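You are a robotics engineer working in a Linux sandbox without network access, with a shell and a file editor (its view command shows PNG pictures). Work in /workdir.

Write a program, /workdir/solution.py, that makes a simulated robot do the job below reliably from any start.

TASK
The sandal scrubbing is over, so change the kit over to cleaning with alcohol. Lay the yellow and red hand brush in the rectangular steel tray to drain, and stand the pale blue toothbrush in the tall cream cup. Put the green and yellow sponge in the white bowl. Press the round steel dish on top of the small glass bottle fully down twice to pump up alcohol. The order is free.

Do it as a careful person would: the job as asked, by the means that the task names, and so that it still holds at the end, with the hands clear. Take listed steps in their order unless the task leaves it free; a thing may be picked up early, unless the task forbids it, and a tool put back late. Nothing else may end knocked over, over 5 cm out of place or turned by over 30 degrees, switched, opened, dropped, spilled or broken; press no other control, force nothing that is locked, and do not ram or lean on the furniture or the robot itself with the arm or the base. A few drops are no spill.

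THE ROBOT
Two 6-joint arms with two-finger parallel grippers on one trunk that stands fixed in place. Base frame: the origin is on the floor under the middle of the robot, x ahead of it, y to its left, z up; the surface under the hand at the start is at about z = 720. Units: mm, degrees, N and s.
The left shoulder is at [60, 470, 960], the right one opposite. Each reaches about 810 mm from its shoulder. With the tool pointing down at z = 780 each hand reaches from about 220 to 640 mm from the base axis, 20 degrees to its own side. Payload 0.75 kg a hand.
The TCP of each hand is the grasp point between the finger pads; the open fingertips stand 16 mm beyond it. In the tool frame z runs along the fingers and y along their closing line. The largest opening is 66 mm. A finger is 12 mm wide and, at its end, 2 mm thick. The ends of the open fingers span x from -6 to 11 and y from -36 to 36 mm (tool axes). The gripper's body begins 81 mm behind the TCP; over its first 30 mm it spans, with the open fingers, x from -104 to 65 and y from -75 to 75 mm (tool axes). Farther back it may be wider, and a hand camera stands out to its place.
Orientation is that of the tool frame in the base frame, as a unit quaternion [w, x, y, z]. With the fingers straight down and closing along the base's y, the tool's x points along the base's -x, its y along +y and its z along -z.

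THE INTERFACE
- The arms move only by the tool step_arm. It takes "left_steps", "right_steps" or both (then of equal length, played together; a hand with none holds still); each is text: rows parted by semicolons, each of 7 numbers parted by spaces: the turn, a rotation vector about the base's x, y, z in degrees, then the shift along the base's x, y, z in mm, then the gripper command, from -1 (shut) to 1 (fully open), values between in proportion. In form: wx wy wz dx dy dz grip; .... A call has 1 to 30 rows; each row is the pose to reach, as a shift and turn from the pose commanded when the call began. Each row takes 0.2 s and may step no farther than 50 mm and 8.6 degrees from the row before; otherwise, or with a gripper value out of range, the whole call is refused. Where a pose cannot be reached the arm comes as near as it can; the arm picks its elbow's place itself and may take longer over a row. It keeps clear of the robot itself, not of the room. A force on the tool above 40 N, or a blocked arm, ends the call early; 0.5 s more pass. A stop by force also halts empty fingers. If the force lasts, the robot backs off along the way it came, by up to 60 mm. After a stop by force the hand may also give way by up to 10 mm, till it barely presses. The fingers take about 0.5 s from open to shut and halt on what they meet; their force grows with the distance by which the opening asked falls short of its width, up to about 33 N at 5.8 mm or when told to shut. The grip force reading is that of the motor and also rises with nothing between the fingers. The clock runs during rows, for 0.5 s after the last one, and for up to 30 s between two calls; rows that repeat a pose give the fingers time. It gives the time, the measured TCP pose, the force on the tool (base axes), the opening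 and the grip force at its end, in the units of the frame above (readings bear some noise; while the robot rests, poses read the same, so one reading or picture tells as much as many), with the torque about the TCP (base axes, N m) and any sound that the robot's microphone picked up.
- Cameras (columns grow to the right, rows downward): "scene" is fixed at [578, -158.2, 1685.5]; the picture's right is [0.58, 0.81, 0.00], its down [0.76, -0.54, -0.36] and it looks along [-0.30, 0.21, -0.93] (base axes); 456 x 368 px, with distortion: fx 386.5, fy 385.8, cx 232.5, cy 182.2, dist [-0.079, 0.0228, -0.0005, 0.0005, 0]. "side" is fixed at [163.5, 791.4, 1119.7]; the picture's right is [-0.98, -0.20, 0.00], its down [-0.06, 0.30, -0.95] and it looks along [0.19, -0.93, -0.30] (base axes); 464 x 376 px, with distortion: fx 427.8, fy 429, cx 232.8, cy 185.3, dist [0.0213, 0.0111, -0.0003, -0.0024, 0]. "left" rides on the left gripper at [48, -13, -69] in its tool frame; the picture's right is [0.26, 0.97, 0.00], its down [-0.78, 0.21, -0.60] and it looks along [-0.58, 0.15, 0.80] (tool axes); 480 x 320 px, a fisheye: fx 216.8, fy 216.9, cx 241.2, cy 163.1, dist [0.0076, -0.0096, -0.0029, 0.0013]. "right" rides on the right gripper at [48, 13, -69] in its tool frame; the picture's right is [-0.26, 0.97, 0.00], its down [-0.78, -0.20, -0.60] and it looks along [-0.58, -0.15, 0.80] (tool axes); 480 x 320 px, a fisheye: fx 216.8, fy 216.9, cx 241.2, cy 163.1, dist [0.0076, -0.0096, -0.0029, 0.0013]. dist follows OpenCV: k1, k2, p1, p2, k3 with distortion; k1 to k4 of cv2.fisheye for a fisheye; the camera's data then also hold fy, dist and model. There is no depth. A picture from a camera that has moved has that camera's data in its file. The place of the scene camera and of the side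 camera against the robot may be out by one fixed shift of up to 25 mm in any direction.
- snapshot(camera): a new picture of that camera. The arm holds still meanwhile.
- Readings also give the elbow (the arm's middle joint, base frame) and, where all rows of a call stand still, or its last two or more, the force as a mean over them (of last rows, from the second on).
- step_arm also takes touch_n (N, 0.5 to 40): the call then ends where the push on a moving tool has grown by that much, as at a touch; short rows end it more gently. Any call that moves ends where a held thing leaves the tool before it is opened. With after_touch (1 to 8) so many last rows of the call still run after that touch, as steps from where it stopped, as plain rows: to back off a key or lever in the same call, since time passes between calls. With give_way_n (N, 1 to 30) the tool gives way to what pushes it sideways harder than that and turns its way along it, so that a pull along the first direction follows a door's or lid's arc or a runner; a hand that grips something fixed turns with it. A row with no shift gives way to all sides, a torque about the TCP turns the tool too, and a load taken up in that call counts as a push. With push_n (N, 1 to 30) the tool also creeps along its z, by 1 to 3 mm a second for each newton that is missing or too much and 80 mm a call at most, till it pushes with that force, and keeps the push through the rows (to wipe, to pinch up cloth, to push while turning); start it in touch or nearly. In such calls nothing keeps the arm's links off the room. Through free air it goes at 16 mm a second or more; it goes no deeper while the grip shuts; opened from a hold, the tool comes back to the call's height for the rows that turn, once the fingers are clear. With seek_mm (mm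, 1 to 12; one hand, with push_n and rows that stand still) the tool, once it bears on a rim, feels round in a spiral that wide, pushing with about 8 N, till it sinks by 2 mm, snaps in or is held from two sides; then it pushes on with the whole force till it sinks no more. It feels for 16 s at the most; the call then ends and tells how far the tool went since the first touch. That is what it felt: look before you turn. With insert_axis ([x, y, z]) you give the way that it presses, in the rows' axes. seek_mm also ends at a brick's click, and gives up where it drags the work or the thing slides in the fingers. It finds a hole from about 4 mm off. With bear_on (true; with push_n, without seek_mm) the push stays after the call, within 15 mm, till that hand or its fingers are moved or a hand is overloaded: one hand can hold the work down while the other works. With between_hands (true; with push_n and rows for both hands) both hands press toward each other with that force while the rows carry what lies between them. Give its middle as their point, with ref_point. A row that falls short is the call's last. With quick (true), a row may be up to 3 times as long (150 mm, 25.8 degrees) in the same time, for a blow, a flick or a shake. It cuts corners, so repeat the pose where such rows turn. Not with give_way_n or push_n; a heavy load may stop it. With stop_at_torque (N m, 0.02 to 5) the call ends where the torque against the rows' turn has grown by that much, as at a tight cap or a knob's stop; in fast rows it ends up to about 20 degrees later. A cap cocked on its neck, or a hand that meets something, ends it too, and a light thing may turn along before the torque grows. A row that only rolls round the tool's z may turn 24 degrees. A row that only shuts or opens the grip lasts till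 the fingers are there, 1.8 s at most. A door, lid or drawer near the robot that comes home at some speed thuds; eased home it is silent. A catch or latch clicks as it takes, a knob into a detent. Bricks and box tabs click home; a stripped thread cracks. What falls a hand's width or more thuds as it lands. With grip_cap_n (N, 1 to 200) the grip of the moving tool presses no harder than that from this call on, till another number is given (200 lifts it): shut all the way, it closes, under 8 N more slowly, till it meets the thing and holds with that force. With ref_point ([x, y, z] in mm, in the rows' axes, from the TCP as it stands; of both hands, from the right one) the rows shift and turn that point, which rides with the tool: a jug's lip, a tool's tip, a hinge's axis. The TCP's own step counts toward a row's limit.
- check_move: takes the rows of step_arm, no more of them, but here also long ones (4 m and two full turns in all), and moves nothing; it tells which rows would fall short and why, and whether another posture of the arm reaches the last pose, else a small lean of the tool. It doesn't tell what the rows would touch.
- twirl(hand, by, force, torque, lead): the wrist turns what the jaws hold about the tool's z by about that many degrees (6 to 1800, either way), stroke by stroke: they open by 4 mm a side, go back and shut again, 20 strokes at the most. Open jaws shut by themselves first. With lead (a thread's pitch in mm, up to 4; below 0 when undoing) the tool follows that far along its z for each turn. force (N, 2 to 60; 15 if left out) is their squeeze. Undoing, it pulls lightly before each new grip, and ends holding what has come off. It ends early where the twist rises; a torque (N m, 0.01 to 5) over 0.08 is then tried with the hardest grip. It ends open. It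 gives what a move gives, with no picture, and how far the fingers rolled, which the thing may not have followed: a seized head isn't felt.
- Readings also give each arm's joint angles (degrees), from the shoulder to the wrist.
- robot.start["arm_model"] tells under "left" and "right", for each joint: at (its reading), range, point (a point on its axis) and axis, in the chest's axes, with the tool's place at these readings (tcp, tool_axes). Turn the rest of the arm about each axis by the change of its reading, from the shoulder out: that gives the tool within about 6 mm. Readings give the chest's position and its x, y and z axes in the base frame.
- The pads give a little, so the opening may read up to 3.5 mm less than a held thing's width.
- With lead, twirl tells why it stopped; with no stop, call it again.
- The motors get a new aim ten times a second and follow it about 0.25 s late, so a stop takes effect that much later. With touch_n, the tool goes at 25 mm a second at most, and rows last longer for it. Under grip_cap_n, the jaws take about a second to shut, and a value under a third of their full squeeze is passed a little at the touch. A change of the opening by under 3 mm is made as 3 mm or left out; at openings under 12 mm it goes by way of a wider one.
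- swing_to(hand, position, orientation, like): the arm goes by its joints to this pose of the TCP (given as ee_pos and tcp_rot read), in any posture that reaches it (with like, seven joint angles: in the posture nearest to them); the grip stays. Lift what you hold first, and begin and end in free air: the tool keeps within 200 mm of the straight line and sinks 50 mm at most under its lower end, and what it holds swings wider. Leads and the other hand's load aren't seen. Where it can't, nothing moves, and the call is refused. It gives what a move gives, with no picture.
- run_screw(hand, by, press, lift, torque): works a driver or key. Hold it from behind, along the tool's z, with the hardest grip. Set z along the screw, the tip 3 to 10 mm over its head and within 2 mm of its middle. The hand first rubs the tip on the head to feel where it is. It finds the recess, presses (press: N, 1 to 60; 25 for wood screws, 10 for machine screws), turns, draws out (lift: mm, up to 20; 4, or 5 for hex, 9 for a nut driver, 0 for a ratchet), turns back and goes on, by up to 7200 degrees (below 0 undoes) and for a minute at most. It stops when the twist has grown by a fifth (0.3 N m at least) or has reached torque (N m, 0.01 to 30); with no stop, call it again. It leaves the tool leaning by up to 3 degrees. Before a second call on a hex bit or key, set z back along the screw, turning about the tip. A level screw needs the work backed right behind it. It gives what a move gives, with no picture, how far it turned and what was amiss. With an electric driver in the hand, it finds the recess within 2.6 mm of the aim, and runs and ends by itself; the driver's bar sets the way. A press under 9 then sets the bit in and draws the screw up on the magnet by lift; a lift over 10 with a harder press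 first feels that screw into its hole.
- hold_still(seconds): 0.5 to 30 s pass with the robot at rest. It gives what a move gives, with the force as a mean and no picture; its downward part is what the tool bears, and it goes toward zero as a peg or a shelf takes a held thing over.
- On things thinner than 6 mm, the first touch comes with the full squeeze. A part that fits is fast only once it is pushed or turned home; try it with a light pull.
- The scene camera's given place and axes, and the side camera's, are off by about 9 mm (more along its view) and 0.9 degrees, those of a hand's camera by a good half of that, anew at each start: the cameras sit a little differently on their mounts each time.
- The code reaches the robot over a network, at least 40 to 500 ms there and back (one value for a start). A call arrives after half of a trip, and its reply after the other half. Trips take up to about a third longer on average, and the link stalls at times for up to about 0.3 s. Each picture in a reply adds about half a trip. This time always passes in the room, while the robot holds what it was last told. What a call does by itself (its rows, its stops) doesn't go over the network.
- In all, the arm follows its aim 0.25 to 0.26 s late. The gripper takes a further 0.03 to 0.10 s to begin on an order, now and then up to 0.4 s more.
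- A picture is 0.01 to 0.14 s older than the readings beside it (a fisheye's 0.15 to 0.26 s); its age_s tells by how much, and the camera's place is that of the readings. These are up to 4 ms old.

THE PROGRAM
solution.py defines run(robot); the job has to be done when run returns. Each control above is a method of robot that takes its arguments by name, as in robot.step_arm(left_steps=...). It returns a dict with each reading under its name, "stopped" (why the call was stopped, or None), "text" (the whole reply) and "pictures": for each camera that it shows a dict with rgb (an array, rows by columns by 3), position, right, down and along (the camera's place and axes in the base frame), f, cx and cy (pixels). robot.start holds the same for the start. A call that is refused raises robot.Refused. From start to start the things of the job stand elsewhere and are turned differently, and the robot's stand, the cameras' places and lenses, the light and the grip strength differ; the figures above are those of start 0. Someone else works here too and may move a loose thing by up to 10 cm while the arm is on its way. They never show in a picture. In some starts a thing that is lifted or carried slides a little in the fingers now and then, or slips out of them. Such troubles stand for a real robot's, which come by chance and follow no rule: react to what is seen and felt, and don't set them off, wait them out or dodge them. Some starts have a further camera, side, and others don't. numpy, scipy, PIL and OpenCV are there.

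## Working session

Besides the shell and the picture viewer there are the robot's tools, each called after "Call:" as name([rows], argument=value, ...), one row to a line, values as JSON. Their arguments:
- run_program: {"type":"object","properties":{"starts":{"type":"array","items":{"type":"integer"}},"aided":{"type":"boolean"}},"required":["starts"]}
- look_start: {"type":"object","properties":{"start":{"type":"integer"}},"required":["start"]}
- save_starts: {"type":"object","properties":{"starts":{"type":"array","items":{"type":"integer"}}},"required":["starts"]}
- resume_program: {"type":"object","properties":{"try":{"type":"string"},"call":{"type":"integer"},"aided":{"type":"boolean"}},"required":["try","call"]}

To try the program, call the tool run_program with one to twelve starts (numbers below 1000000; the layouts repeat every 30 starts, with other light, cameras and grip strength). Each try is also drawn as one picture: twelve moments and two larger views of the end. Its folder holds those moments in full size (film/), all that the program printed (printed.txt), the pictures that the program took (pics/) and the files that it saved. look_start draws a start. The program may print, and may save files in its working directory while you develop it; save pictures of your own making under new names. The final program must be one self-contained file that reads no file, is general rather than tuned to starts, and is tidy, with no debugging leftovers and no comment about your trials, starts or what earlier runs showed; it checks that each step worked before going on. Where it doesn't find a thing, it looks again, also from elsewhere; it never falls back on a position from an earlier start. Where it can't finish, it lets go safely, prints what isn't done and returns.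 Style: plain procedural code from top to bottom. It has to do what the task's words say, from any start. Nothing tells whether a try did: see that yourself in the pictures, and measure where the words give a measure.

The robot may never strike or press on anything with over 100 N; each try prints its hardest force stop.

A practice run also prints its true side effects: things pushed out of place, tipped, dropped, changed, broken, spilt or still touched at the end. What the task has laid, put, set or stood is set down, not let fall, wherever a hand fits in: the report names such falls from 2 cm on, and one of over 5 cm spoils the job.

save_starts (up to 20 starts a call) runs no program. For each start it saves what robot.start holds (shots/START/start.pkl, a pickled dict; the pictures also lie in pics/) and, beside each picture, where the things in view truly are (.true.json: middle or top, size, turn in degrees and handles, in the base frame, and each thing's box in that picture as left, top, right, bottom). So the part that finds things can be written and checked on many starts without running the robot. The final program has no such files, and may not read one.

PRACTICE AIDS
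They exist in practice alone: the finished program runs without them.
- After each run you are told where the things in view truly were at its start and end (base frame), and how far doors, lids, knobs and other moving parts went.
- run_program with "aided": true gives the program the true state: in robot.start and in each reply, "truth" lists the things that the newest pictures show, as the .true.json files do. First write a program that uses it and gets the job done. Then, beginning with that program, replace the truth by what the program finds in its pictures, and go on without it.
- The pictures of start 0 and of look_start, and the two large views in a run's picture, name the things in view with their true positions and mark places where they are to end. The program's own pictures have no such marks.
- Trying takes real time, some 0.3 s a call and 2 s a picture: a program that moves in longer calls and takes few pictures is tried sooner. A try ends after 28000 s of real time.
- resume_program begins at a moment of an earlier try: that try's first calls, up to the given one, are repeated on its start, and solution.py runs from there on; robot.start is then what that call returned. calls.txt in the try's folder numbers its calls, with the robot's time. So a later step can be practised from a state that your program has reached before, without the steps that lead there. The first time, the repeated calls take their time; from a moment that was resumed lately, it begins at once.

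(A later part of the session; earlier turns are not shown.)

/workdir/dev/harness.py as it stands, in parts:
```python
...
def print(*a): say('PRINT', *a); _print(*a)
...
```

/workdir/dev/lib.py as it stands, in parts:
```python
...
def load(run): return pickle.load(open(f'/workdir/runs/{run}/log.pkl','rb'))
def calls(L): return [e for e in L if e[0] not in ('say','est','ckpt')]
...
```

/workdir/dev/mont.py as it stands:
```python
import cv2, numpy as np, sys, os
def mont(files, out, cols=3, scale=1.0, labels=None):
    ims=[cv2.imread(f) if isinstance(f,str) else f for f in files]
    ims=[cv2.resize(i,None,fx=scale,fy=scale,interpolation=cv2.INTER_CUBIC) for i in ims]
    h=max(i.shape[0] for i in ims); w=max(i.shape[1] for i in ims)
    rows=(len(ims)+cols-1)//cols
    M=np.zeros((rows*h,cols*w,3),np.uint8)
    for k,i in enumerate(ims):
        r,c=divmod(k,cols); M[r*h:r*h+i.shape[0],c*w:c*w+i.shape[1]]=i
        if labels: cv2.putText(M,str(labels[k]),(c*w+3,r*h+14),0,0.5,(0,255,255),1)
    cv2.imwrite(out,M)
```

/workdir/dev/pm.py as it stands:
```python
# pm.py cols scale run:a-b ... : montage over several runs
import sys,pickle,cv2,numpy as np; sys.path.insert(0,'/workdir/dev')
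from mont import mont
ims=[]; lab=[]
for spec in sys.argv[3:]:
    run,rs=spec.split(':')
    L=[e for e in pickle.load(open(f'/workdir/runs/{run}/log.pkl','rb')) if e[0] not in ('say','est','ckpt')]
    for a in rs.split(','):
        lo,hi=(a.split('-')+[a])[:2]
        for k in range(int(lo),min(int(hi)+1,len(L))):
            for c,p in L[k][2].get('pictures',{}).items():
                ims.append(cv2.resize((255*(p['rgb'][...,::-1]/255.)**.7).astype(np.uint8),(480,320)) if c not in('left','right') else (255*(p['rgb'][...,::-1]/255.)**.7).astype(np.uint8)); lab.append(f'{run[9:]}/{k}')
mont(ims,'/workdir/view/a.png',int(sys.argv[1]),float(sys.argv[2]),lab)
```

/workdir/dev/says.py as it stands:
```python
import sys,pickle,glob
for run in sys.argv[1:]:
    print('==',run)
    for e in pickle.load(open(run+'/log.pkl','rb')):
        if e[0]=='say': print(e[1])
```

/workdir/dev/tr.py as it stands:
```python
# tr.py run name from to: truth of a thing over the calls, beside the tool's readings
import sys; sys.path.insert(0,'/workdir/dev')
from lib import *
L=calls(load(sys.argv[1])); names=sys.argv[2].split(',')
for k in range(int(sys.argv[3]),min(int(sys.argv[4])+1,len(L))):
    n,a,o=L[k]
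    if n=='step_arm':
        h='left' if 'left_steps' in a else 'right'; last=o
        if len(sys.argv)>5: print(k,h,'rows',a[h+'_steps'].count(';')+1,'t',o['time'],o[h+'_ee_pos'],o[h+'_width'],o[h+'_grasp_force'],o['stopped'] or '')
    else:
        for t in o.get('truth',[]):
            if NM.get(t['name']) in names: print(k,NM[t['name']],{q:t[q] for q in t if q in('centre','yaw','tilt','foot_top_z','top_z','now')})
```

```bash
cd /workdir && cat runs/013_start*/printed.txt; cat dev/exp6.py; cat runs/012_start1/printed.txt | head -40; cat dev/lib.py dev/replay.py dev/dbg.py dev/lay.py dev/stat.py; ls runs/013_start1 runs/013_start1/film; cat runs/009_start3/printed.txt
```

```text
(0, 0, 18, 0, 44) 3.9 [302.0, -219.0, 735.0] [303.0, -219.0, 736.0] 15.0 [302.0, -220.0, 736.0] 752.0 0.0
(0, 0, 12, 0, 44) 5.0 [303.0, -218.0, 735.0] [303.0, -219.0, 736.0] 11.0 [300.0, -229.0, 755.0] 773.0 0.0
(0, 0, 14, 90, 60) 5.9 [293.0, -244.0, 735.0] [294.0, -243.0, 735.0] 32.1 [294.0, -244.0, 736.0] 752.0 0.0
(0, 18, 16, 0, 42) 5.2 [352.0, -170.0, 736.0] [352.0, -167.0, 737.0] 6.7 [350.0, -169.0, 759.0] 785.0 2.9
(0, 18, 11, 0, 42) 6.1 [347.0, -192.0, 736.0] [348.0, -189.0, 737.0] 7.4 [346.0, -190.0, 754.0] 784.0 3.5
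(0, 12, 13, 0, 52) 5.3 [342.0, -212.0, 736.0] [342.0, -209.0, 737.0] 13.4 [338.0, -216.0, 757.0] 784.0 3.7
(33, 18, 10, 45, 64) 0.6 [361.0, -107.0, 736.0] [361.0, -109.0, 737.0] 31.6 [363.0, -107.0, 777.0] 801.0 16.2
(31, 16, 10, 45, 66) 1.6 [360.0, -111.0, 736.0] [361.0, -110.0, 737.0] 31.8 [362.0, -110.0, 768.0] 791.0 15.2
(36, 12, 10, 30, 66) 0.4 [362.0, -115.0, 748.0] [361.0, -117.0, 750.0] 30.6 [360.0, -118.0, 786.0] 824.0 12.8
def experiment(robot):
    restore(robot, '009_start1', 117); h = 'right'
    A0 = tool_pose(h)[1]; yaw = np.degrees(np.arctan2(A0[1, 0], A0[0, 0])) + 180
    F = (frame_of('bowl')[0] * [1, 1, 0], rot([0, 0, yaw]))
    def pose(x, y, z, pitch=0, roll=0, side=0):
        axes = rot([0, pitch, 0]) @ rot([-side * roll, 0, 0]) @ DOWN
        return combine(F, (np.array([x, y, z]) - axes @ (TIP + [0, 33 * side, 0]), axes))
    def tell(tag):
        t = truth('sponge', h); b = truth('bowl', h)
        _print(tag, t['centre'], t['top_z'], b and b['centre'], width(h), np.round(((tool_pose(h)[0] + tool_pose(h)[1] @ TIP - F[0]) @ F[1]), 0))
    settle(h, *pose(0, 0, 800), 1.5)
    trace(h, [pose(0, 0, 775), pose(7, 0, 768), pose(-7, 0, 760), pose(0, 7, 753), pose(0, -7, 746), pose(0, 0, 738)], 3); tell('deep')
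    line(h, *pose(0, 0, 749), 3); tell('up')
    state['held'][h] = None; set_opening(h, 66, grip_cap_n=200); tell('open')
    trace(h, [pose(0, 28, 749, 0, 0, 1), pose(0, 28, 749, 0, 20, 1)], 2.5); tell('rolled')
    trace(h, [pose(0, 36, 749, 0, 20, 1), pose(0, 30, 800, 0, 20, 1)], 3); tell('lifted')
    line(h, *pose(0, 0, 830), 10); tell('clear')
    set_opening(h, 10); line(h, *pose(0, 0, 752), 5); tell('poke')
    line(h, *pose(0, 0, 830), 10); tell('end')
deep [499.0, -183.0, 750.0] 773.0 [499.0, -184.0, 750.0] 45.1 [ -1.  -1. 739.]
up [499.0, -183.0, 756.0] 775.0 [499.0, -184.0, 750.0] 44.9 [ -1.  -1. 753.]
open [499.0, -183.0, 760.0] 778.0 [499.0, -184.0, 750.0] 66.0 [ -2.  -2. 754.]
rolled [498.0, -183.0, 763.0] 784.0 [498.0, -185.0, 752.0] 65.8 [ -3.  -5. 766.]
lifted [497.0, -182.0, 789.0] 829.0 [496.0, -188.0, 750.0] 66.0 [ -2.  -2. 810.]
clear [495.0, -186.0, 783.0] 828.0 [496.0, -188.0, 750.0] 65.8 [ -1.  -1. 832.]
poke [489.0, -189.0, 755.0] 795.0 [496.0, -188.0, 750.0] 9.5 [ -0.  -0. 758.]
end [492.0, -188.0, 766.0] 808.0 [496.0, -188.0, 750.0] 9.7 [ -3.  -3. 836.]
import sys,pickle,glob,time; sys.path.insert(0,'/workdir/dev')
from mont import mont
exec(''.join(open(f).read() for f in sorted(glob.glob('/workdir/src/[a-z]_*.py'))))
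np.set_printoptions(suppress=True,linewidth=200,precision=1)
def say(*a): print(*[np.round(x,1) if isinstance(x,(float,np.ndarray)) else x for x in a])
def ckpt(*a): pass
def load(run): return pickle.load(open(f'/workdir/runs/{run}/log.pkl','rb'))
def calls(L): return [e for e in L if e[0] not in ('say','est','ckpt')]
NM={'yellow hand brush':'brush','steel dish for used swabs':'tray','pale blue toothbrush':'toothbrush','cream brush cup':'cup','sponge':'sponge','white bowl':'bowl','steel pump dish':'pump'}
# replays the looks of a run offline
import sys; sys.path.insert(0,'/workdir/dev')
from lib import *
class Fake:
    def snapshot(self,camera): return self.out
def replay(run,upto=10**9,hook=None):
    L=calls(load(run)); rb=Fake(); rb.start=L[0][2]; begin(rb)
    for k,(name,a,out) in enumerate(L[1:upto+1],1):
        if name!='snapshot': note(out)
        elif a['camera'] in HANDS:
            rb.out=out; (hook or (lambda k,h: print(k,look(h))))(k,a['camera'])
import sys; sys.path.insert(0,'/workdir/dev')
from replay import *
import copy
def states(run):
    """yields (call, hand, est after) with the state set as just before that look"""
    LL=load(run); rb=Fake(); rb.start=LL[0][2]; begin(rb); k=0
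    for i,e in enumerate(LL):
        if e[0] in('start','say','ckpt'): continue
        if e[0]=='est':
            if e[1] in HANDS:
                for q in ('held','grasp','stowed'):
                    if q in e[2]: state[q]=copy.deepcopy(e[2][q])
                yield k,e[1],e[2],rb.out
                state.update({q:copy.deepcopy(v) for q,v in e[2].items() if q in('mean','cov','known')})
            continue
        k+=1
        if e[0]=='snapshot':
            rb.out=e[2]
            h=e[1]['camera']
            if h in HANDS and len(state['outlines'][h])<4 and width(h)>64: calibrate_mount(h,e[2]['pictures'][h])
        else: note(e[2])
def draw(view,name,free,found):
    im=(255*(view['picture']['rgb'][...,::-1]/255.)**.7).astype(np.uint8); im[free==0]//=2
    im=cv2.resize(im,None,fx=3,fy=3,interpolation=cv2.INTER_CUBIC)
    if found:
        px,nm,shown,seen,fits=found[1]
        for p,a,b,c in zip(px,shown,seen,fits):
            if b: cv2.circle(im,tuple((p*3+1).astype(int).tolist()),2,(0,255,0) if c else (0,0,255),-1)
    return im
import json,glob,numpy as np
NM={'yellow hand brush':'brush','steel dish for used swabs':'tray','pale blue toothbrush':'toothbrush','cream brush cup':'cup','sponge':'sponge','white bowl':'bowl','steel pump dish':'pump','nail brush':'nail'}
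def layout(s):
    T={}
    for f in glob.glob(f'/workdir/shots/{s}/pics/*.true.json'):
        for t in json.load(open(f))['things']:
            if t['name'] in NM:
                y=t.get('yaw',0)
                if 'corners' in t:
                    c=np.array(t['corners'])[:,:2]; d=[c[(k+1)%4]-c[k] for k in range(4)]; d=min(d,key=lambda v:abs(np.linalg.norm(v)-90)); y=np.degrees(np.arctan2(d[1],d[0]))%180
                T[NM[t['name']]]=np.array([*t['centre'][:2],y])
    return T
if __name__=='__main__':
    for s in range(20):
        T=layout(s); print(s,' '.join(f"{n[:3]}{tuple(int(v) for v in T[n][:3 if n in('brush','tray','toothbrush','sponge') else 2])}".replace(' ','') for n in NM.values() if n in T))
# fit statistics: at the true place, at a wrong place nearby, and of the wide search when it is wrong
import sys; sys.path.insert(0,'/workdir/dev')
from dbg import *
from lay import layout
names=sys.argv[1].split(','); rng=np.random.default_rng(0); R=[]
if 'norough' in sys.argv: EDGES['tray']=EDGES['tray'][:1]
for run in [a for a in sys.argv[2:] if 'start' in a]:
    T=layout(int(run.split('start')[1])%30)
    for k,h,e,out in states(run):
        keep=state['mean'],state['cov'],state['known']
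        state['mean']=e['mean'].copy(); state['known']=set(e['known'])
        state['cov']=np.diag(np.r_[HAND_SPREAD*.4,HAND_SPREAD*.4,np.full(21,2.)]**2)
        v=take_view(h); lens=camera_pose(h)[0]
        for n in names:
            if n in state['stowed'] or n in state['held'].values() or np.linalg.norm(where(n)[:2]-T[n][:2])>15: continue
            free=free_for(v,n); sh=share_in_view(v,n,free)
            if sh<0.15: continue
            turns=np.arange(-9,10,3) if SYMMETRY[n] else np.zeros(1)
            a=sight(v,n,free,where(n)[:2],(14,14),where(n)[2]+turns)
            b=sight(v,n,free,where(n)[:2]+rng.uniform(40,100)*heading(rng.uniform(0,360))[:2],(14,14),where(n)[2]+turns)
            c=sight(v,n,free,np.array([430.0,np.clip(lens[1],-200,200)]),(210,320),np.arange(0,SYMMETRY[n] or 1,4.0))
            R.append((run,k,n,np.linalg.norm(lens-frame_of(n)[0]),sh,*[x for s in (a,b,c) for x in (np.linalg.norm((s[0]-where(n))[:2]),s[2],s[3])]))
        state['mean'],state['cov'],state['known']=keep
pickle.dump(R,open(f'/tmp/stat_{sys.argv[1]}{"n"*("norough" in sys.argv)}.pkl','wb'))
np.set_printoptions(precision=2)
for n in names:
    X=np.array([r[3:] for r in R if r[2]==n]); print(n,len(X))
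    for lo,hi in ((.15,.3),(.3,.6),(.6,1.1)):
        Y=X[(X[:,1]>lo)&(X[:,1]<=hi)]
        if len(Y): print('  share',lo,hi,len(Y),'true fit pct 0,5,20,50',np.percentile(Y[:,4],[0,5,20,50]),'err 50,95,100',np.percentile(Y[:,2],[50,95,100]))
    for lo,hi in ((.15,.3),(.3,.6),(.6,1.1)):
        Y=X[(X[:,6]>lo)&(X[:,6]<=hi)&(X[:,5]>12)]
        if len(Y): print('  false near, share',lo,hi,len(Y),np.percentile(Y[:,7],[50,90,100]))
    Y=X[(X[:,8]>12)&(X[:,9]>.65)]; print('  false wide',len(Y),np.sort(Y[:,10])[-6:],' wide wrong though share>.7:',((X[:,8]>12)&(X[:,1]>.7)).sum(),'of',(X[:,1]>.7).sum())
runs/013_start1:
calls.txt
film
film.png
log.pkl
pics
printed.txt
solution.py

runs/013_start1/film:
00_0s.png
01_14s.png
02_26s.png
03_38s.png
04_49s.png
05_60s.png
06_66s.png
07_78s.png
08_91s.png
09_103s.png
10_115s.png
11_127s.png
the pump is not where it was
```

View /workdir/start0/pics/000_scene.png

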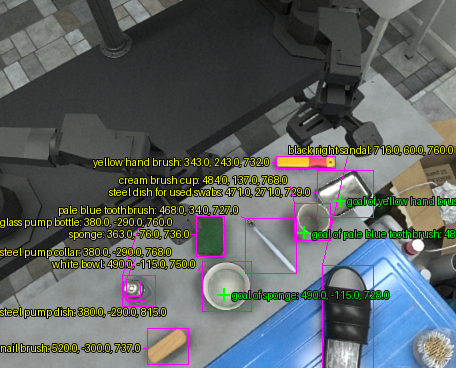

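```bash
cd /workdir && python3 dev/says.py runs/009_start2 | tail -32; python3 dev/tr.py 009_start2 cup,toothbrush 150 215 v | cut -c1-170 | tail -75
```

```text
[122] bowl 0 {'bowl'} off [-1.3  1.5  1.7] [ 7.3  5.8 -0.7] 36.7
[129] CKPT ['toothbrush']
[129] plan toothbrush left 8.2 [18.6  0.  19.1] [ 25.1   0.  178.2]
[135] toothbrush 110 True off [ -2.2  -1.4 107.5] [-1.   1.2  3.3]
[137] toothbrush 60 True off [ 0.4 -0.2 61.5] [-2.3  5.2  3.5]
[139] toothbrush 34 True off [-0.1 -1.5 34.9] [ 0.  -2.1  2.8]
[141] toothbrush 0 True off [0.2 0.6 1.2] [-7.8 14.6  4.1]
[142] width 7.4 25.1
[143] held toothbrush [ 0.  8. 15.] [-3.1  0.8 10.1] 0.2 0.4
[144] width 7.4 25.3
[145] held toothbrush [-3.  8. 20.] [-5.4  4.6 19. ] 0.3 0.5
[148] held toothbrush [ 3.  4. 10.] [ 2.   4.1 11.2] 0.4 0.5
[148] inspect {'cup'}
[148] rest 2.5 [21.9  0.  92.3] [  0. -70.   0.]
[152] held toothbrush [ 6.  0. 15.] [ 5.4  1.5 17.5] 0.4 0.3
[152] cup 145 set() off [  1.   -1.1 144.6] [ 8.8 -8.1 -0.8] 7.2
[154] held toothbrush [ 0.  4. 20.] [ 1.6  4.2 20. ] 0.5 0.3
[154] cup 100 set() off [ -1.    1.2 100.3] [-5.2  3.8  0.2] 7.2
[155] STOPPED stopped in row 5 (left hand): the held thing left the tool; the commanded pose is now the measured one
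[155] SOUND heard: thud
[155] PRINT the toothbrush slipped out of the fingers
[156] SOUND heard: thud, thud
[172] JUMP cup [-24.1 -67.5  -2.9]
[183] LOST {'pump'}
[221] PRINT the toothbrush could not be found
[251] LOST {'pump'}
[289] PRINT the toothbrush could not be found
[317] LOST {'pump'}
[340] plan toothbrush left 103.4 [23.1  1.6 21.3] [ 49.1   9.  171.2]
[344] toothbrush 110 False off [ -0.7   1.4 108.9] [ 9.5 -3.6 -3.1]
[344] PRINT the toothbrush is not where it was
[346] real time 1046
164 right rows 7 t 279.3 [340.8, -327.1, 987.5] 65.8 0.1 
165 toothbrush {'centre': [621.0, 214.0, 307.0], 'yaw': -99.0, 'tilt': 0, 'foot_top_z': [300.0, 315.0]}
165 cup {'centre': [483.0, 122.0, 768.0], 'yaw': 54.0, 'tilt': 0, 'foot_top_z': [720.0, 815.0]}
166 right rows 8 t 282.6 [343.6, -194.8, 986.9] 65.8 0.1 
167 toothbrush {'centre': [621.0, 214.0, 307.0], 'yaw': -99.0, 'tilt': 0, 'foot_top_z': [300.0, 315.0]}
167 cup {'centre': [483.0, 122.0, 768.0], 'yaw': 54.0, 'tilt': 0, 'foot_top_z': [720.0, 815.0]}
168 right rows 8 t 285.8 [341.6, -66.0, 989.6] 65.8 0.0 
169 toothbrush {'centre': [621.0, 214.0, 307.0], 'yaw': -99.0, 'tilt': 0, 'foot_top_z': [300.0, 315.0]}
169 cup {'centre': [483.0, 122.0, 768.0], 'yaw': 54.0, 'tilt': 0, 'foot_top_z': [720.0, 815.0]}
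170 right rows 14 t 290.2 [302.0, -412.5, 1025.3] 65.8 0.0 
171 left rows 9 t 292.6 [439.2, 327.1, 990.2] 0.0 19.4 
172 toothbrush {'centre': [621.0, 214.0, 307.0], 'yaw': -99.0, 'tilt': 0, 'foot_top_z': [300.0, 315.0]}
172 cup {'centre': [483.0, 122.0, 768.0], 'yaw': 54.0, 'tilt': 0, 'foot_top_z': [720.0, 815.0]}
173 left rows 8 t 295.6 [438.0, 199.2, 990.6] 0.0 20.1 
174 toothbrush {'centre': [621.0, 214.0, 307.0], 'yaw': -99.0, 'tilt': 0, 'foot_top_z': [300.0, 315.0]}
174 cup {'centre': [483.0, 122.0, 768.0], 'yaw': 54.0, 'tilt': 0, 'foot_top_z': [720.0, 815.0]}
175 left rows 10 t 299.1 [441.9, 72.5, 991.3] 0.0 19.5 
176 toothbrush {'centre': [621.0, 214.0, 307.0], 'yaw': -99.0, 'tilt': 0, 'foot_top_z': [300.0, 315.0]}
176 cup {'centre': [483.0, 122.0, 768.0], 'yaw': 54.0, 'tilt': 0, 'foot_top_z': [720.0, 815.0]}
177 left rows 14 t 303.2 [517.3, 85.0, 896.7] 0.0 19.4 
178 toothbrush {'centre': [621.0, 214.0, 307.0], 'yaw': -99.0, 'tilt': 0, 'foot_top_z': [300.0, 315.0]}
178 cup {'centre': [483.0, 122.0, 768.0], 'yaw': 54.0, 'tilt': 0, 'foot_top_z': [720.0, 815.0]}
179 left rows 18 t 308.4 [299.8, 413.4, 1034.7] 0.0 19.0 
180 right rows 9 t 310.8 [442.9, -328.3, 983.9] 65.8 0.1 
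181 toothbrush {'centre': [621.0, 214.0, 307.0], 'yaw': -99.0, 'tilt': 0, 'foot_top_z': [300.0, 315.0]}
181 cup {'centre': [483.0, 122.0, 768.0], 'yaw': 54.0, 'tilt': 0, 'foot_top_z': [720.0, 815.0]}
182 right rows 8 t 313.8 [443.0, -196.1, 987.1] 65.8 0.1 
183 toothbrush {'centre': [621.0, 214.0, 307.0], 'yaw': -99.0, 'tilt': 0, 'foot_top_z': [300.0, 315.0]}
183 cup {'centre': [483.0, 122.0, 768.0], 'yaw': 54.0, 'tilt': 0, 'foot_top_z': [720.0, 815.0]}
184 right rows 10 t 317.4 [441.7, -61.6, 984.1] 65.8 0.1 
185 toothbrush {'centre': [621.0, 214.0, 307.0], 'yaw': -99.0, 'tilt': 0, 'foot_top_z': [300.0, 315.0]}
185 cup {'centre': [483.0, 122.0, 768.0], 'yaw': 54.0, 'tilt': 0, 'foot_top_z': [720.0, 815.0]}
186 right rows 13 t 322.1 [516.2, -50.4, 884.2] 65.8 0.1 
187 toothbrush {'centre': [621.0, 214.0, 307.0], 'yaw': -99.0, 'tilt': 0, 'foot_top_z': [300.0, 315.0]}
187 cup {'centre': [483.0, 122.0, 768.0], 'yaw': 54.0, 'tilt': 0, 'foot_top_z': [720.0, 815.0]}
188 right rows 18 t 327.0 [309.7, -417.9, 1034.4] 65.8 0.0 
189 left rows 21 t 331.8 [327.7, 327.0, 969.6] 0.0 19.9 
190 toothbrush {'centre': [621.0, 214.0, 307.0], 'yaw': -99.0, 'tilt': 0, 'foot_top_z': [300.0, 315.0]}
190 cup {'centre': [483.0, 122.0, 768.0], 'yaw': 54.0, 'tilt': 0, 'foot_top_z': [720.0, 815.0]}
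191 left rows 8 t 334.7 [326.3, 197.2, 970.8] 0.0 19.9 
192 toothbrush {'centre': [621.0, 214.0, 307.0], 'yaw': -99.0, 'tilt': 0, 'foot_top_z': [300.0, 315.0]}
192 cup {'centre': [483.0, 122.0, 768.0], 'yaw': 54.0, 'tilt': 0, 'foot_top_z': [720.0, 815.0]}
193 left rows 8 t 337.6 [331.2, 73.7, 969.0] 0.0 19.3 
194 toothbrush {'centre': [621.0, 214.0, 307.0], 'yaw': -99.0, 'tilt': 0, 'foot_top_z': [300.0, 315.0]}
194 cup {'centre': [483.0, 122.0, 768.0], 'yaw': 54.0, 'tilt': 0, 'foot_top_z': [720.0, 815.0]}
195 left rows 19 t 342.9 [577.8, 497.3, 919.3] 0.0 19.7 
196 toothbrush {'centre': [621.0, 214.0, 307.0], 'yaw': -99.0, 'tilt': 0, 'foot_top_z': [300.0, 315.0]}
196 cup {'centre': [483.0, 122.0, 768.0], 'yaw': 54.0, 'tilt': 0, 'foot_top_z': [720.0, 815.0]}
197 left rows 13 t 346.8 [302.7, 417.7, 1031.1] 0.0 19.5 
198 right rows 21 t 351.6 [331.3, -328.4, 969.3] 65.8 0.1 
199 toothbrush {'centre': [621.0, 214.0, 307.0], 'yaw': -99.0, 'tilt': 0, 'foot_top_z': [300.0, 315.0]}
199 cup {'centre': [483.0, 122.0, 768.0], 'yaw': 54.0, 'tilt': 0, 'foot_top_z': [720.0, 815.0]}
200 right rows 8 t 354.7 [330.9, -194.1, 967.6] 65.8 0.0 
201 toothbrush {'centre': [621.0, 214.0, 307.0], 'yaw': -99.0, 'tilt': 0, 'foot_top_z': [300.0, 315.0]}
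201 cup {'centre': [483.0, 122.0, 768.0], 'yaw': 54.0, 'tilt': 0, 'foot_top_z': [720.0, 815.0]}
202 right rows 8 t 358.0 [331.2, -65.2, 965.5] 65.8 0.1 
203 toothbrush {'centre': [621.0, 214.0, 307.0], 'yaw': -99.0, 'tilt': 0, 'foot_top_z': [300.0, 315.0]}
203 cup {'centre': [483.0, 122.0, 768.0], 'yaw': 54.0, 'tilt': 0, 'foot_top_z': [720.0, 815.0]}
204 right rows 15 t 362.4 [306.1, -419.2, 1026.9] 65.8 0.1 
205 left rows 16 t 366.2 [535.8, 118.2, 897.2] 0.0 19.7 
206 toothbrush {'centre': [621.0, 214.0, 307.0], 'yaw': -99.0, 'tilt': 0, 'foot_top_z': [300.0, 315.0]}
206 cup {'centre': [483.0, 122.0, 768.0], 'yaw': 54.0, 'tilt': 0, 'foot_top_z': [720.0, 815.0]}
207 left rows 11 t 369.7 [453.4, 323.6, 982.5] 0.0 19.5 
208 toothbrush {'centre': [621.0, 214.0, 307.0], 'yaw': -99.0, 'tilt': 0, 'foot_top_z': [300.0, 315.0]}
208 cup {'centre': [483.0, 122.0, 768.0], 'yaw': 54.0, 'tilt': 0, 'foot_top_z': [720.0, 815.0]}
209 left rows 7 t 372.4 [448.1, 202.6, 969.8] 0.0 20.0 
210 toothbrush {'centre': [621.0, 214.0, 307.0], 'yaw': -99.0, 'tilt': 0, 'foot_top_z': [300.0, 315.0]}
210 cup {'centre': [483.0, 122.0, 768.0], 'yaw': 54.0, 'tilt': 0, 'foot_top_z': [720.0, 815.0]}
211 left rows 10 t 375.8 [454.9, 72.3, 968.9] 0.0 19.6 
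212 toothbrush {'centre': [621.0, 214.0, 307.0], 'yaw': -99.0, 'tilt': 0, 'foot_top_z': [300.0, 315.0]}
212 cup {'centre': [483.0, 122.0, 768.0], 'yaw': 54.0, 'tilt': 0, 'foot_top_z': [720.0, 815.0]}
213 left rows 11 t 379.4 [537.0, 146.6, 904.8] 0.0 19.7 
214 toothbrush {'centre': [621.0, 214.0, 307.0], 'yaw': -99.0, 'tilt': 0, 'foot_top_z': [300.0, 315.0]}
214 cup {'centre': [483.0, 122.0, 768.0], 'yaw': 54.0, 'tilt': 0, 'foot_top_z': [720.0, 815.0]}
215 left rows 15 t 383.7 [298.5, 413.8, 1028.5] 0.0 19.5 
```

```bash
cd /workdir && python3 dev/tr.py 009_start2 cup,toothbrush 140 158 v | cut -c1-150; python3 - <<'E'
import sys; sys.path.insert(0,'/workdir/dev')
from lib import *
L=calls(load('005_start0')); last=None
for k,(n,a,o) in enumerate(L):
    if n=='step_arm':
        h='left' if 'left_steps' in a else 'right'; pos=(h,o[h+'_ee_pos'],o['time'])
    for t in o.get('truth',[]):
        if 'toothbrush' in t['name']:
            c=t['centre']
            if last is None or np.linalg.norm(np.subtract(c,last[0]))>5: print(k,c,t['yaw'],pos if k else '', 'before',last and last[1])
            last=(c,pos if k else '')
E
```

```text
140 left rows 5 t 232.4 [327.1, 15.4, 740.5] 29.8 0.0 
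141 toothbrush {'centre': [339.0, 26.0, 727.0], 'yaw': -127.0, 'tilt': 0, 'foot_top_z': [720.0, 735.0]}
141 cup {'centre': [506.0, 192.0, 768.0], 'yaw': 55.0, 'tilt': 0, 'foot_top_z': [720.0, 815.0]}
142 left rows 8 t 234.8 [327.7, 14.4, 741.9] 7.4 25.1 
143 toothbrush {'centre': [342.0, 25.0, 728.0], 'yaw': -128.0, 'tilt': 8, 'foot_top_z': [719.0, 736.0]}
143 cup {'centre': [506.0, 192.0, 768.0], 'yaw': 55.0, 'tilt': 0, 'foot_top_z': [720.0, 815.0]}
144 left rows 8 t 237.3 [328.6, 10.7, 864.7] 7.4 25.3 
145 toothbrush {'centre': [343.0, 21.0, 851.0], 'yaw': -128.0, 'tilt': 8, 'foot_top_z': [841.0, 860.0]}
145 cup {'centre': [506.0, 192.0, 768.0], 'yaw': 55.0, 'tilt': 0, 'foot_top_z': [720.0, 815.0]}
146 left rows 5 t 239.2 [328.9, 9.7, 900.2] 7.4 24.8 
147 left rows 13 t 242.4 [356.0, 275.6, 934.4] 7.2 24.7 
148 toothbrush {'centre': [366.0, 289.0, 913.0], 'yaw': -121.0, 'tilt': 20, 'foot_top_z': [880.0, 947.0]}
148 cup {'centre': [506.0, 192.0, 768.0], 'yaw': 55.0, 'tilt': 0, 'foot_top_z': [720.0, 815.0]}
149 left rows 30 t 249.4 [498.6, 211.7, 968.6] 7.2 25.2 
150 left rows 7 t 251.4 [513.1, 198.8, 974.6] 7.2 24.9 
151 left rows 4 t 252.8 [512.5, 197.8, 979.3] 7.2 24.8 
152 toothbrush {'centre': [511.0, 191.0, 958.0], 'yaw': 1.0, 'tilt': 52, 'foot_top_z': [884.0, 1032.0]}
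152 cup {'centre': [506.0, 192.0, 768.0], 'yaw': 55.0, 'tilt': 0, 'foot_top_z': [720.0, 815.0]}
153 left rows 5 t 254.7 [511.0, 201.2, 935.3] 7.2 25.0 
154 toothbrush {'centre': [509.0, 194.0, 914.0], 'yaw': 0.0, 'tilt': 52, 'foot_top_z': [840.0, 988.0]}
154 cup {'centre': [506.0, 192.0, 768.0], 'yaw': 55.0, 'tilt': 0, 'foot_top_z': [720.0, 815.0]}
155 left rows 6 t 256.8 [510.5, 202.3, 882.3] 0.0 19.5 stopped in row 5 (left hand): the held thing left the tool; the commanded pose is now the measu
156 left rows 30 t 263.4 [407.8, 303.2, 959.3] 0.0 19.8 
157 left rows 17 t 267.4 [337.9, 323.7, 996.6] 0.0 19.9 
158 toothbrush {'centre': [621.0, 214.0, 307.0], 'yaw': -99.0, 'tilt': 0, 'foot_top_z': [300.0, 315.0]}
158 cup {'centre': [483.0, 122.0, 768.0], 'yaw': 54.0, 'tilt': 0, 'foot_top_z': [720.0, 815.0]}
0 [468.0, 34.0, 727.0] -173.0  before None
124 [377.0, 18.0, 727.0] -172.0 ('left', [444.1, 32.3, 771.7], 204.8) before ('left', [444.3, 33.9, 795.8], 202.7)
140 [379.0, 10.0, 859.0] -172.0 ('left', [355.6, 9.9, 867.4], 227.7) before ('left', [354.0, 15.1, 736.5], 225.1)
142 [499.0, 136.0, 958.0] 0.0 ('left', [504.6, 137.5, 987.0], 234.8) before ('left', [355.6, 9.9, 867.4], 227.7)
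143 [499.0, 140.0, 953.0] 1.0 ('left', [504.4, 141.6, 982.7], 236.3) before ('left', [504.6, 137.5, 987.0], 234.8)
150 [498.0, 138.0, 923.0] 1.0 ('left', [503.4, 139.7, 952.9], 244.0) before ('left', [502.7, 137.3, 987.8], 242.0)
156 [496.0, 137.0, 817.0] 4.0 ('left', [501.8, 139.1, 847.4], 250.9) before ('left', [503.3, 139.6, 948.9], 248.3)
160 [503.0, 138.0, 802.0] 3.0 ('left', [503.5, 139.0, 844.7], 254.3) before ('left', [503.0, 139.3, 844.3], 252.3)
```

```bash
cd /workdir && python3 dev/says.py runs/009_start3 runs/009_start4 runs/009_start1 | grep -E "plan|cup|tray|bowl|==" | cut -c1-130
```

```text
== runs/009_start3
[51] plan brush left 12.8 [36.5  0.  21.9] [ 0. 30.  0.]
[70] inspect {'brush', 'tray'}
[75] tray 68 {'brush'} off [-0.   0.1 67.5] [-2.3  0.5  3.4] 30.4
[78] tray 23 {'brush', 'tray'} off [ 0.1 -1.4 23.2] [-9.5  0.   3.8] 30.4
[83] tray 9.0 {'brush', 'tray'} off [-1.  -0.2  8.8] [ 2.7  0.9 -4. ] 30.4
[85] tray 0 {'brush'} off [ 0.1 -0.4  1.8] [-10.5  -1.9   9.4] 30.4
[93] plan sponge right 22.3 [-10.3   0.   31.5] [ 31.3   0.  177.3]
[115] inspect {'bowl'}
[117] bowl 109 {'cup'} off [  1.9  -2.1 112.6] [-17.1 -19.8  -0.6] 42.1
[119] bowl 64 set() off [-0.2 -2.1 65.1] [-7.2 -8.4  1.8] 42.1
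[123] bowl 29.5 {'bowl'} off [ 0.1  1.2 31. ] [-1.2 -1.1 -0.3] 42.1
[126] bowl 0 set() off [-0.5 -0.6 -1.7] [ 8.6 10.  -1.4] 42.1
[133] plan toothbrush left 4.2 [20.9  0.  19.7] [ 37.4   0.  176.1]
[155] inspect {'cup'}
[160] cup 145 set() off [  0.4  -2.  141.3] [12.7 -9.5 -0.2] 7.8
[162] cup 100 set() off [ 0.5  2.2 99.4] [ 6.3 -4.2  4.7] 7.8
[165] cup 47.5 set() off [-1.   2.1 46.4] [ 6.4 -7.6  1.3] 7.8
[168] cup 0 set() off [-0.5 -1.1 -0.2] [ 6.5 -3.8 -2. ] 7.8
== runs/009_start4
[6] LOST {'tray'}
[55] plan brush left 0.0 [16.  0. 23.] [0. 0. 0.]
[78] inspect {'tray', 'brush'}
[82] tray 68 {'brush'} off [ 1.7 -1.2 70.3] [ 4.6 -2.   3. ] 29.4
[85] tray 23 {'brush'} off [ 0.1 -0.5 23.1] [ 5.2 -1.2  0.3] 29.2
[87] tray 9.0 {'brush'} off [-0.1 -0.5  8.5] [-14.3   4.1   2. ] 29.2
[93] tray 0 {'tray', 'brush'} off [ 1.9 -1.2  0.9] [-4.   1.3  2.4] 29.2
[100] plan sponge right 6.5 [ 2.8  0.  28.7] [-31.3  -0.  177.3]
[128] inspect {'bowl', 'sponge'}
[135] bowl 109 set() off [ -0.   -1.  109.7] [-11.5  -9.9  -1.5] 42.8
[137] bowl 64 set() off [-1.3  0.1 65.6] [5.  5.  4.6] 42.8
[140] bowl 29.5 set() off [ 0.2 -0.3 29.6] [-0.5 -0.7 -0.6] 43.0
[145] bowl 0 {'bowl'} off [1.3 0.1 0.3] [ 8.6  6.4 -0.5] 43.2
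[153] plan toothbrush right 22.4 [20.9  0.  19.7] [ 37.4   0.  176.1]
[173] inspect {'cup'}
[176] cup 145 set() off [  0.6   0.7 140.6] [23.2 26.1  1.8] 7.6
[179] cup 100 set() off [ 0.8 -1.5 98.8] [-2.8 -3.4 -0.8] 7.6
[181] cup 47.5 set() off [-1.5 -0.9 48.8] [-8.4 -8.1  3.9] 7.6
[186] cup 0 set() off [0.2 0.  0.2] [10.1  8.8 -1.9] 7.6
== runs/009_start1
[46] plan brush left 0.0 [16.  0. 23.] [0. 0. 0.]
[64] inspect {'brush', 'tray'}
[67] tray 68 {'brush'} off [-0.2  2.3 68.2] [1.2 0.2 4. ] 28.8
[69] tray 23 {'brush'} off [-1.9 -0.2 22.8] [-0.4  0.8  5.3] 28.8
[71] tray 9.0 {'brush'} off [ 0.3 -0.2 10.2] [-11.3   4.3   3. ] 28.8
[77] tray 0 {'brush'} off [ 2.5 -1.2  3. ] [-5.3  2.5  8.2] 28.6
[85] plan sponge right 0.0 [-4.  0. 29.] [  0.   0. 180.]
[111] inspect {'bowl', 'sponge'}
[115] bowl 109 {'cup'} off [  0.6   0.8 107.5] [13.9  9.7 -0.4] 44.9
[118] bowl 64 {'cup'} off [ 1.  -1.2 63.8] [4.7 4.  2.1] 44.9
[121] bowl 29.5 set() off [ 0.4  0.  31.8] [-11.7  -9.1   3.5] 44.9
[127] bowl 0 {'bowl', 'sponge'} off [0.8 0.  1.7] [-3.7 -3.9  0.9] 44.9
[135] plan toothbrush right 4.3 [20.9  0.  19.7] [ 37.4   0.  176.1]
[149] plan toothbrush right 4.3 [20.9  0.  19.7] [ 37.4   0.  176.1]
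[165] plan toothbrush right 4.3 [20.9  0.  19.7] [ 37.4   0.  176.1]
[181] plan toothbrush right 4.3 [20.9  0.  19.7] [ 37.4   0.  176.1]
```

```bash
cd /workdir && python3 dev/pm.py 3 0.9 009_start3:160,162,165,168,85,126 009_start4:186,93,145 005_start0:156,160 009_start1:77
```

```text
(no output)
```

View /workdir/view/a.png

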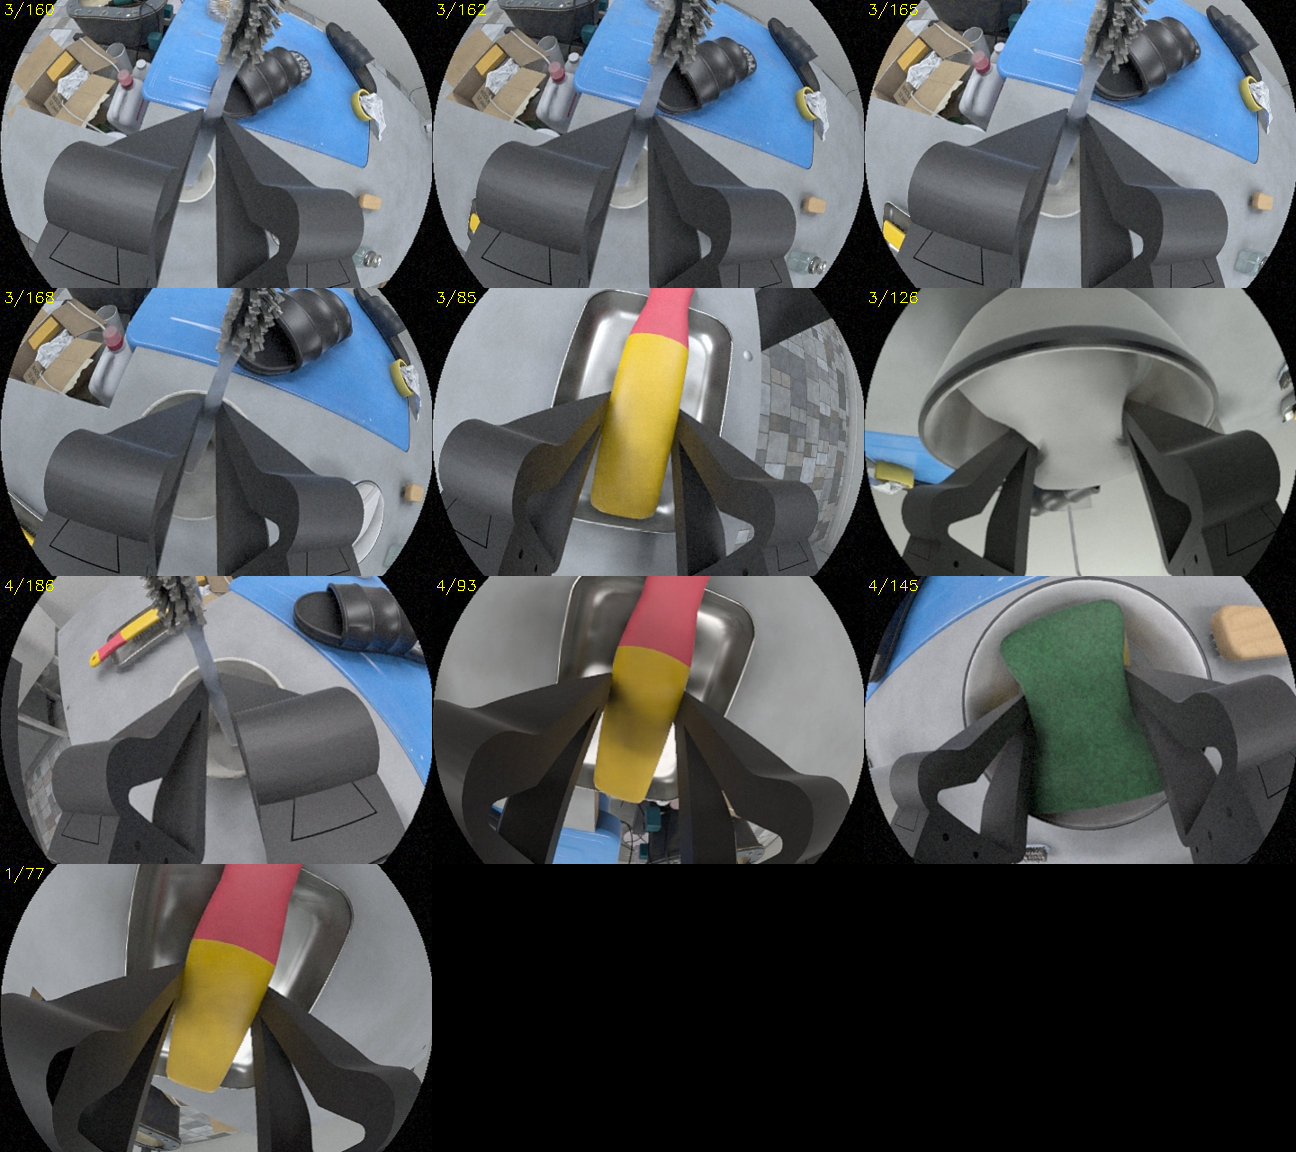

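```bash
cd /workdir && python3 dev/pm.py 5 0.5 009_start3:96-134; python3 dev/says.py runs/009_start1 | tail -22
```

```text
[121] bowl 29.5 set() off [ 0.4  0.  31.8] [-11.7  -9.1   3.5] 44.9
[127] held sponge [6. 0. 0.] [ 4.6 -2.6  1. ] 0.6 0.5
[127] bowl 0 {'bowl', 'sponge'} off [0.8 0.  1.7] [-3.7 -3.9  0.9] 44.9
[135] CKPT ['toothbrush']
[135] plan toothbrush right 4.3 [20.9  0.  19.7] [ 37.4   0.  176.1]
[136] STOPPED stopped in row 5 (right hand): the held thing left the tool; the commanded pose is now the measured one
[139] LOST {'toothbrush'}
[139] toothbrush 110 False off [ -0.3  -0.6 108.4] [16.2 17.9 -2.1]
[139] PRINT the toothbrush is not where it was
[149] plan toothbrush right 4.3 [20.9  0.  19.7] [ 37.4   0.  176.1]
[155] LOST {'toothbrush'}
[155] toothbrush 110 False off [ -0.7  -0.5 110.2] [-1.8 -2.9  1.5]
[155] PRINT the toothbrush is not where it was
[165] plan toothbrush right 4.3 [20.9  0.  19.7] [ 37.4   0.  176.1]
[171] LOST {'toothbrush'}
[171] toothbrush 110 False off [ -0.3  -1.4 109.7] [0.8 0.  3.7]
[171] PRINT the toothbrush is not where it was
[181] plan toothbrush right 4.3 [20.9  0.  19.7] [ 37.4   0.  176.1]
[187] LOST {'toothbrush'}
[187] toothbrush 110 False off [ -0.3  -2.3 109.4] [-5.  -6.1  3.8]
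[187] PRINT the toothbrush is not where it was
[190] real time 984
```

View /workdir/view/a.png

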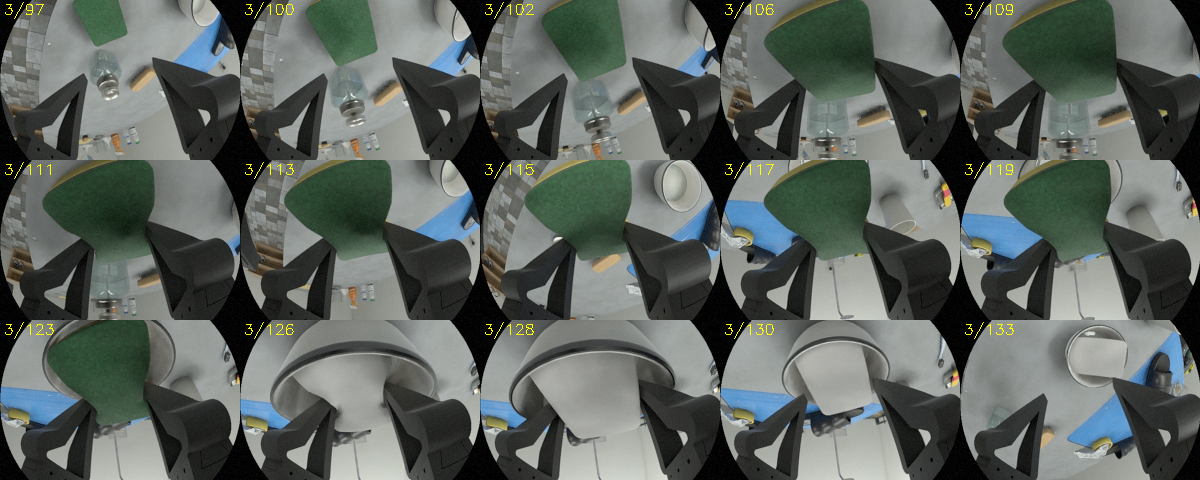

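```bash
cd /workdir && ls /tmp/stat_*; python3 - <<'E'
import pickle,glob,numpy as np
np.set_printoptions(precision=2,suppress=True,linewidth=200)
for f in glob.glob('/tmp/stat_*'):
    R=pickle.load(open(f,'rb'))
    for n in sorted({r[2] for r in R}):
        if n not in('tray','cup','bowl','pump'): continue
        X=np.array([r[3:] for r in R if r[2]==n]); print(f,n,len(X))
        for lo,hi in ((.15,.3),(.3,.6),(.6,1.1)):
            Y=X[(X[:,1]>lo)&(X[:,1]<=hi)]; Z=X[(X[:,6]>lo)&(X[:,6]<=hi)&(X[:,5]>12)]
            if len(Y) and len(Z): print('  ',lo,hi,len(Y),'true',np.percentile(Y[:,4],[0,5,20,50]),'false',len(Z),np.percentile(Z[:,7],[50,80,90,95,100]))
        Y=X[(X[:,8]>12)&(X[:,9]>.65)]; print('  false wide',len(Y),np.sort(Y[:,10])[-8:], 'err',Y[np.argsort(Y[:,10])[-8:],8])
E
```

```text
/tmp/stat_pump,cup,bowl,sponge.pkl
/tmp/stat_toothbrush,brush.pkl
/tmp/stat_tray.pkl
/tmp/stat_trayn.pkl
/tmp/stat_tray.pkl tray 132
   0.15 0.3 17 true [0.43 0.57 0.65 0.74] false 18 [0.32 0.49 0.75 0.79 0.86]
   0.3 0.6 36 true [0.34 0.45 0.57 0.7 ] false 38 [0.24 0.43 0.47 0.49 0.67]
   0.6 1.1 79 true [0.27 0.5  0.63 0.78] false 66 [0.22 0.36 0.44 0.49 0.53]
  false wide 10 [0.4  0.48 0.49 0.49 0.51 0.61 0.68 0.71] err [288.84  53.59  25.28 354.11  53.92  13.74  12.93  13.4 ]
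/tmp/stat_pump,cup,bowl,sponge.pkl bowl 116
   0.15 0.3 21 true [0.41 0.53 0.71 0.86] false 13 [0.1  0.16 0.23 0.29 0.36]
   0.3 0.6 33 true [0.21 0.23 0.49 0.74] false 32 [0.1  0.13 0.15 0.15 0.23]
   0.6 1.1 62 true [0.08 0.18 0.27 0.49] false 42 [0.06 0.11 0.12 0.12 0.18]
  false wide 4 [0.22 0.26 0.43 0.66] err [510.22 508.96  18.89  19.26]
/tmp/stat_pump,cup,bowl,sponge.pkl cup 46
   0.15 0.3 8 true [0.   0.31 0.93 1.  ] false 3 [0.23 0.31 0.34 0.35 0.36]
   0.3 0.6 14 true [0.8  0.85 0.9  1.  ] false 7 [0.15 0.16 0.2  0.24 0.27]
   0.6 1.1 24 true [0.83 0.87 0.96 1.  ] false 18 [0.1  0.17 0.19 0.21 0.31]
  false wide 1 [0.02] err [283.29]
/tmp/stat_pump,cup,bowl,sponge.pkl pump 78
   0.15 0.3 3 true [0.6  0.62 0.69 0.83] false 1 [0.18 0.18 0.18 0.18 0.18]
   0.3 0.6 10 true [0.43 0.44 0.55 0.78] false 10 [0.   0.23 0.29 0.3  0.3 ]
   0.6 1.1 65 true [0.22 0.49 0.58 0.64] false 42 [0.09 0.17 0.2  0.22 0.42]
  false wide 8 [0.08 0.11 0.25 0.25 0.28 0.31 0.38 0.44] err [173.11 157.43  46.39 182.85  91.18 409.62  74.82  20.78]
/tmp/stat_trayn.pkl tray 134
   0.15 0.3 16 true [0.34 0.39 0.64 0.91] false 17 [0.39 0.69 0.8  0.85 0.9 ]
   0.3 0.6 39 true [0.58 0.68 0.73 0.91] false 45 [0.3  0.58 0.61 0.64 0.86]
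   0.6 1.1 79 true [0.26 0.45 0.76 0.91] false 59 [0.26 0.38 0.48 0.53 0.85]
  false wide 19 [0.54 0.59 0.6  0.6  0.64 0.67 0.73 0.79] err [257.7  363.58 545.1  258.94  17.14  14.69  13.47  13.62]
```

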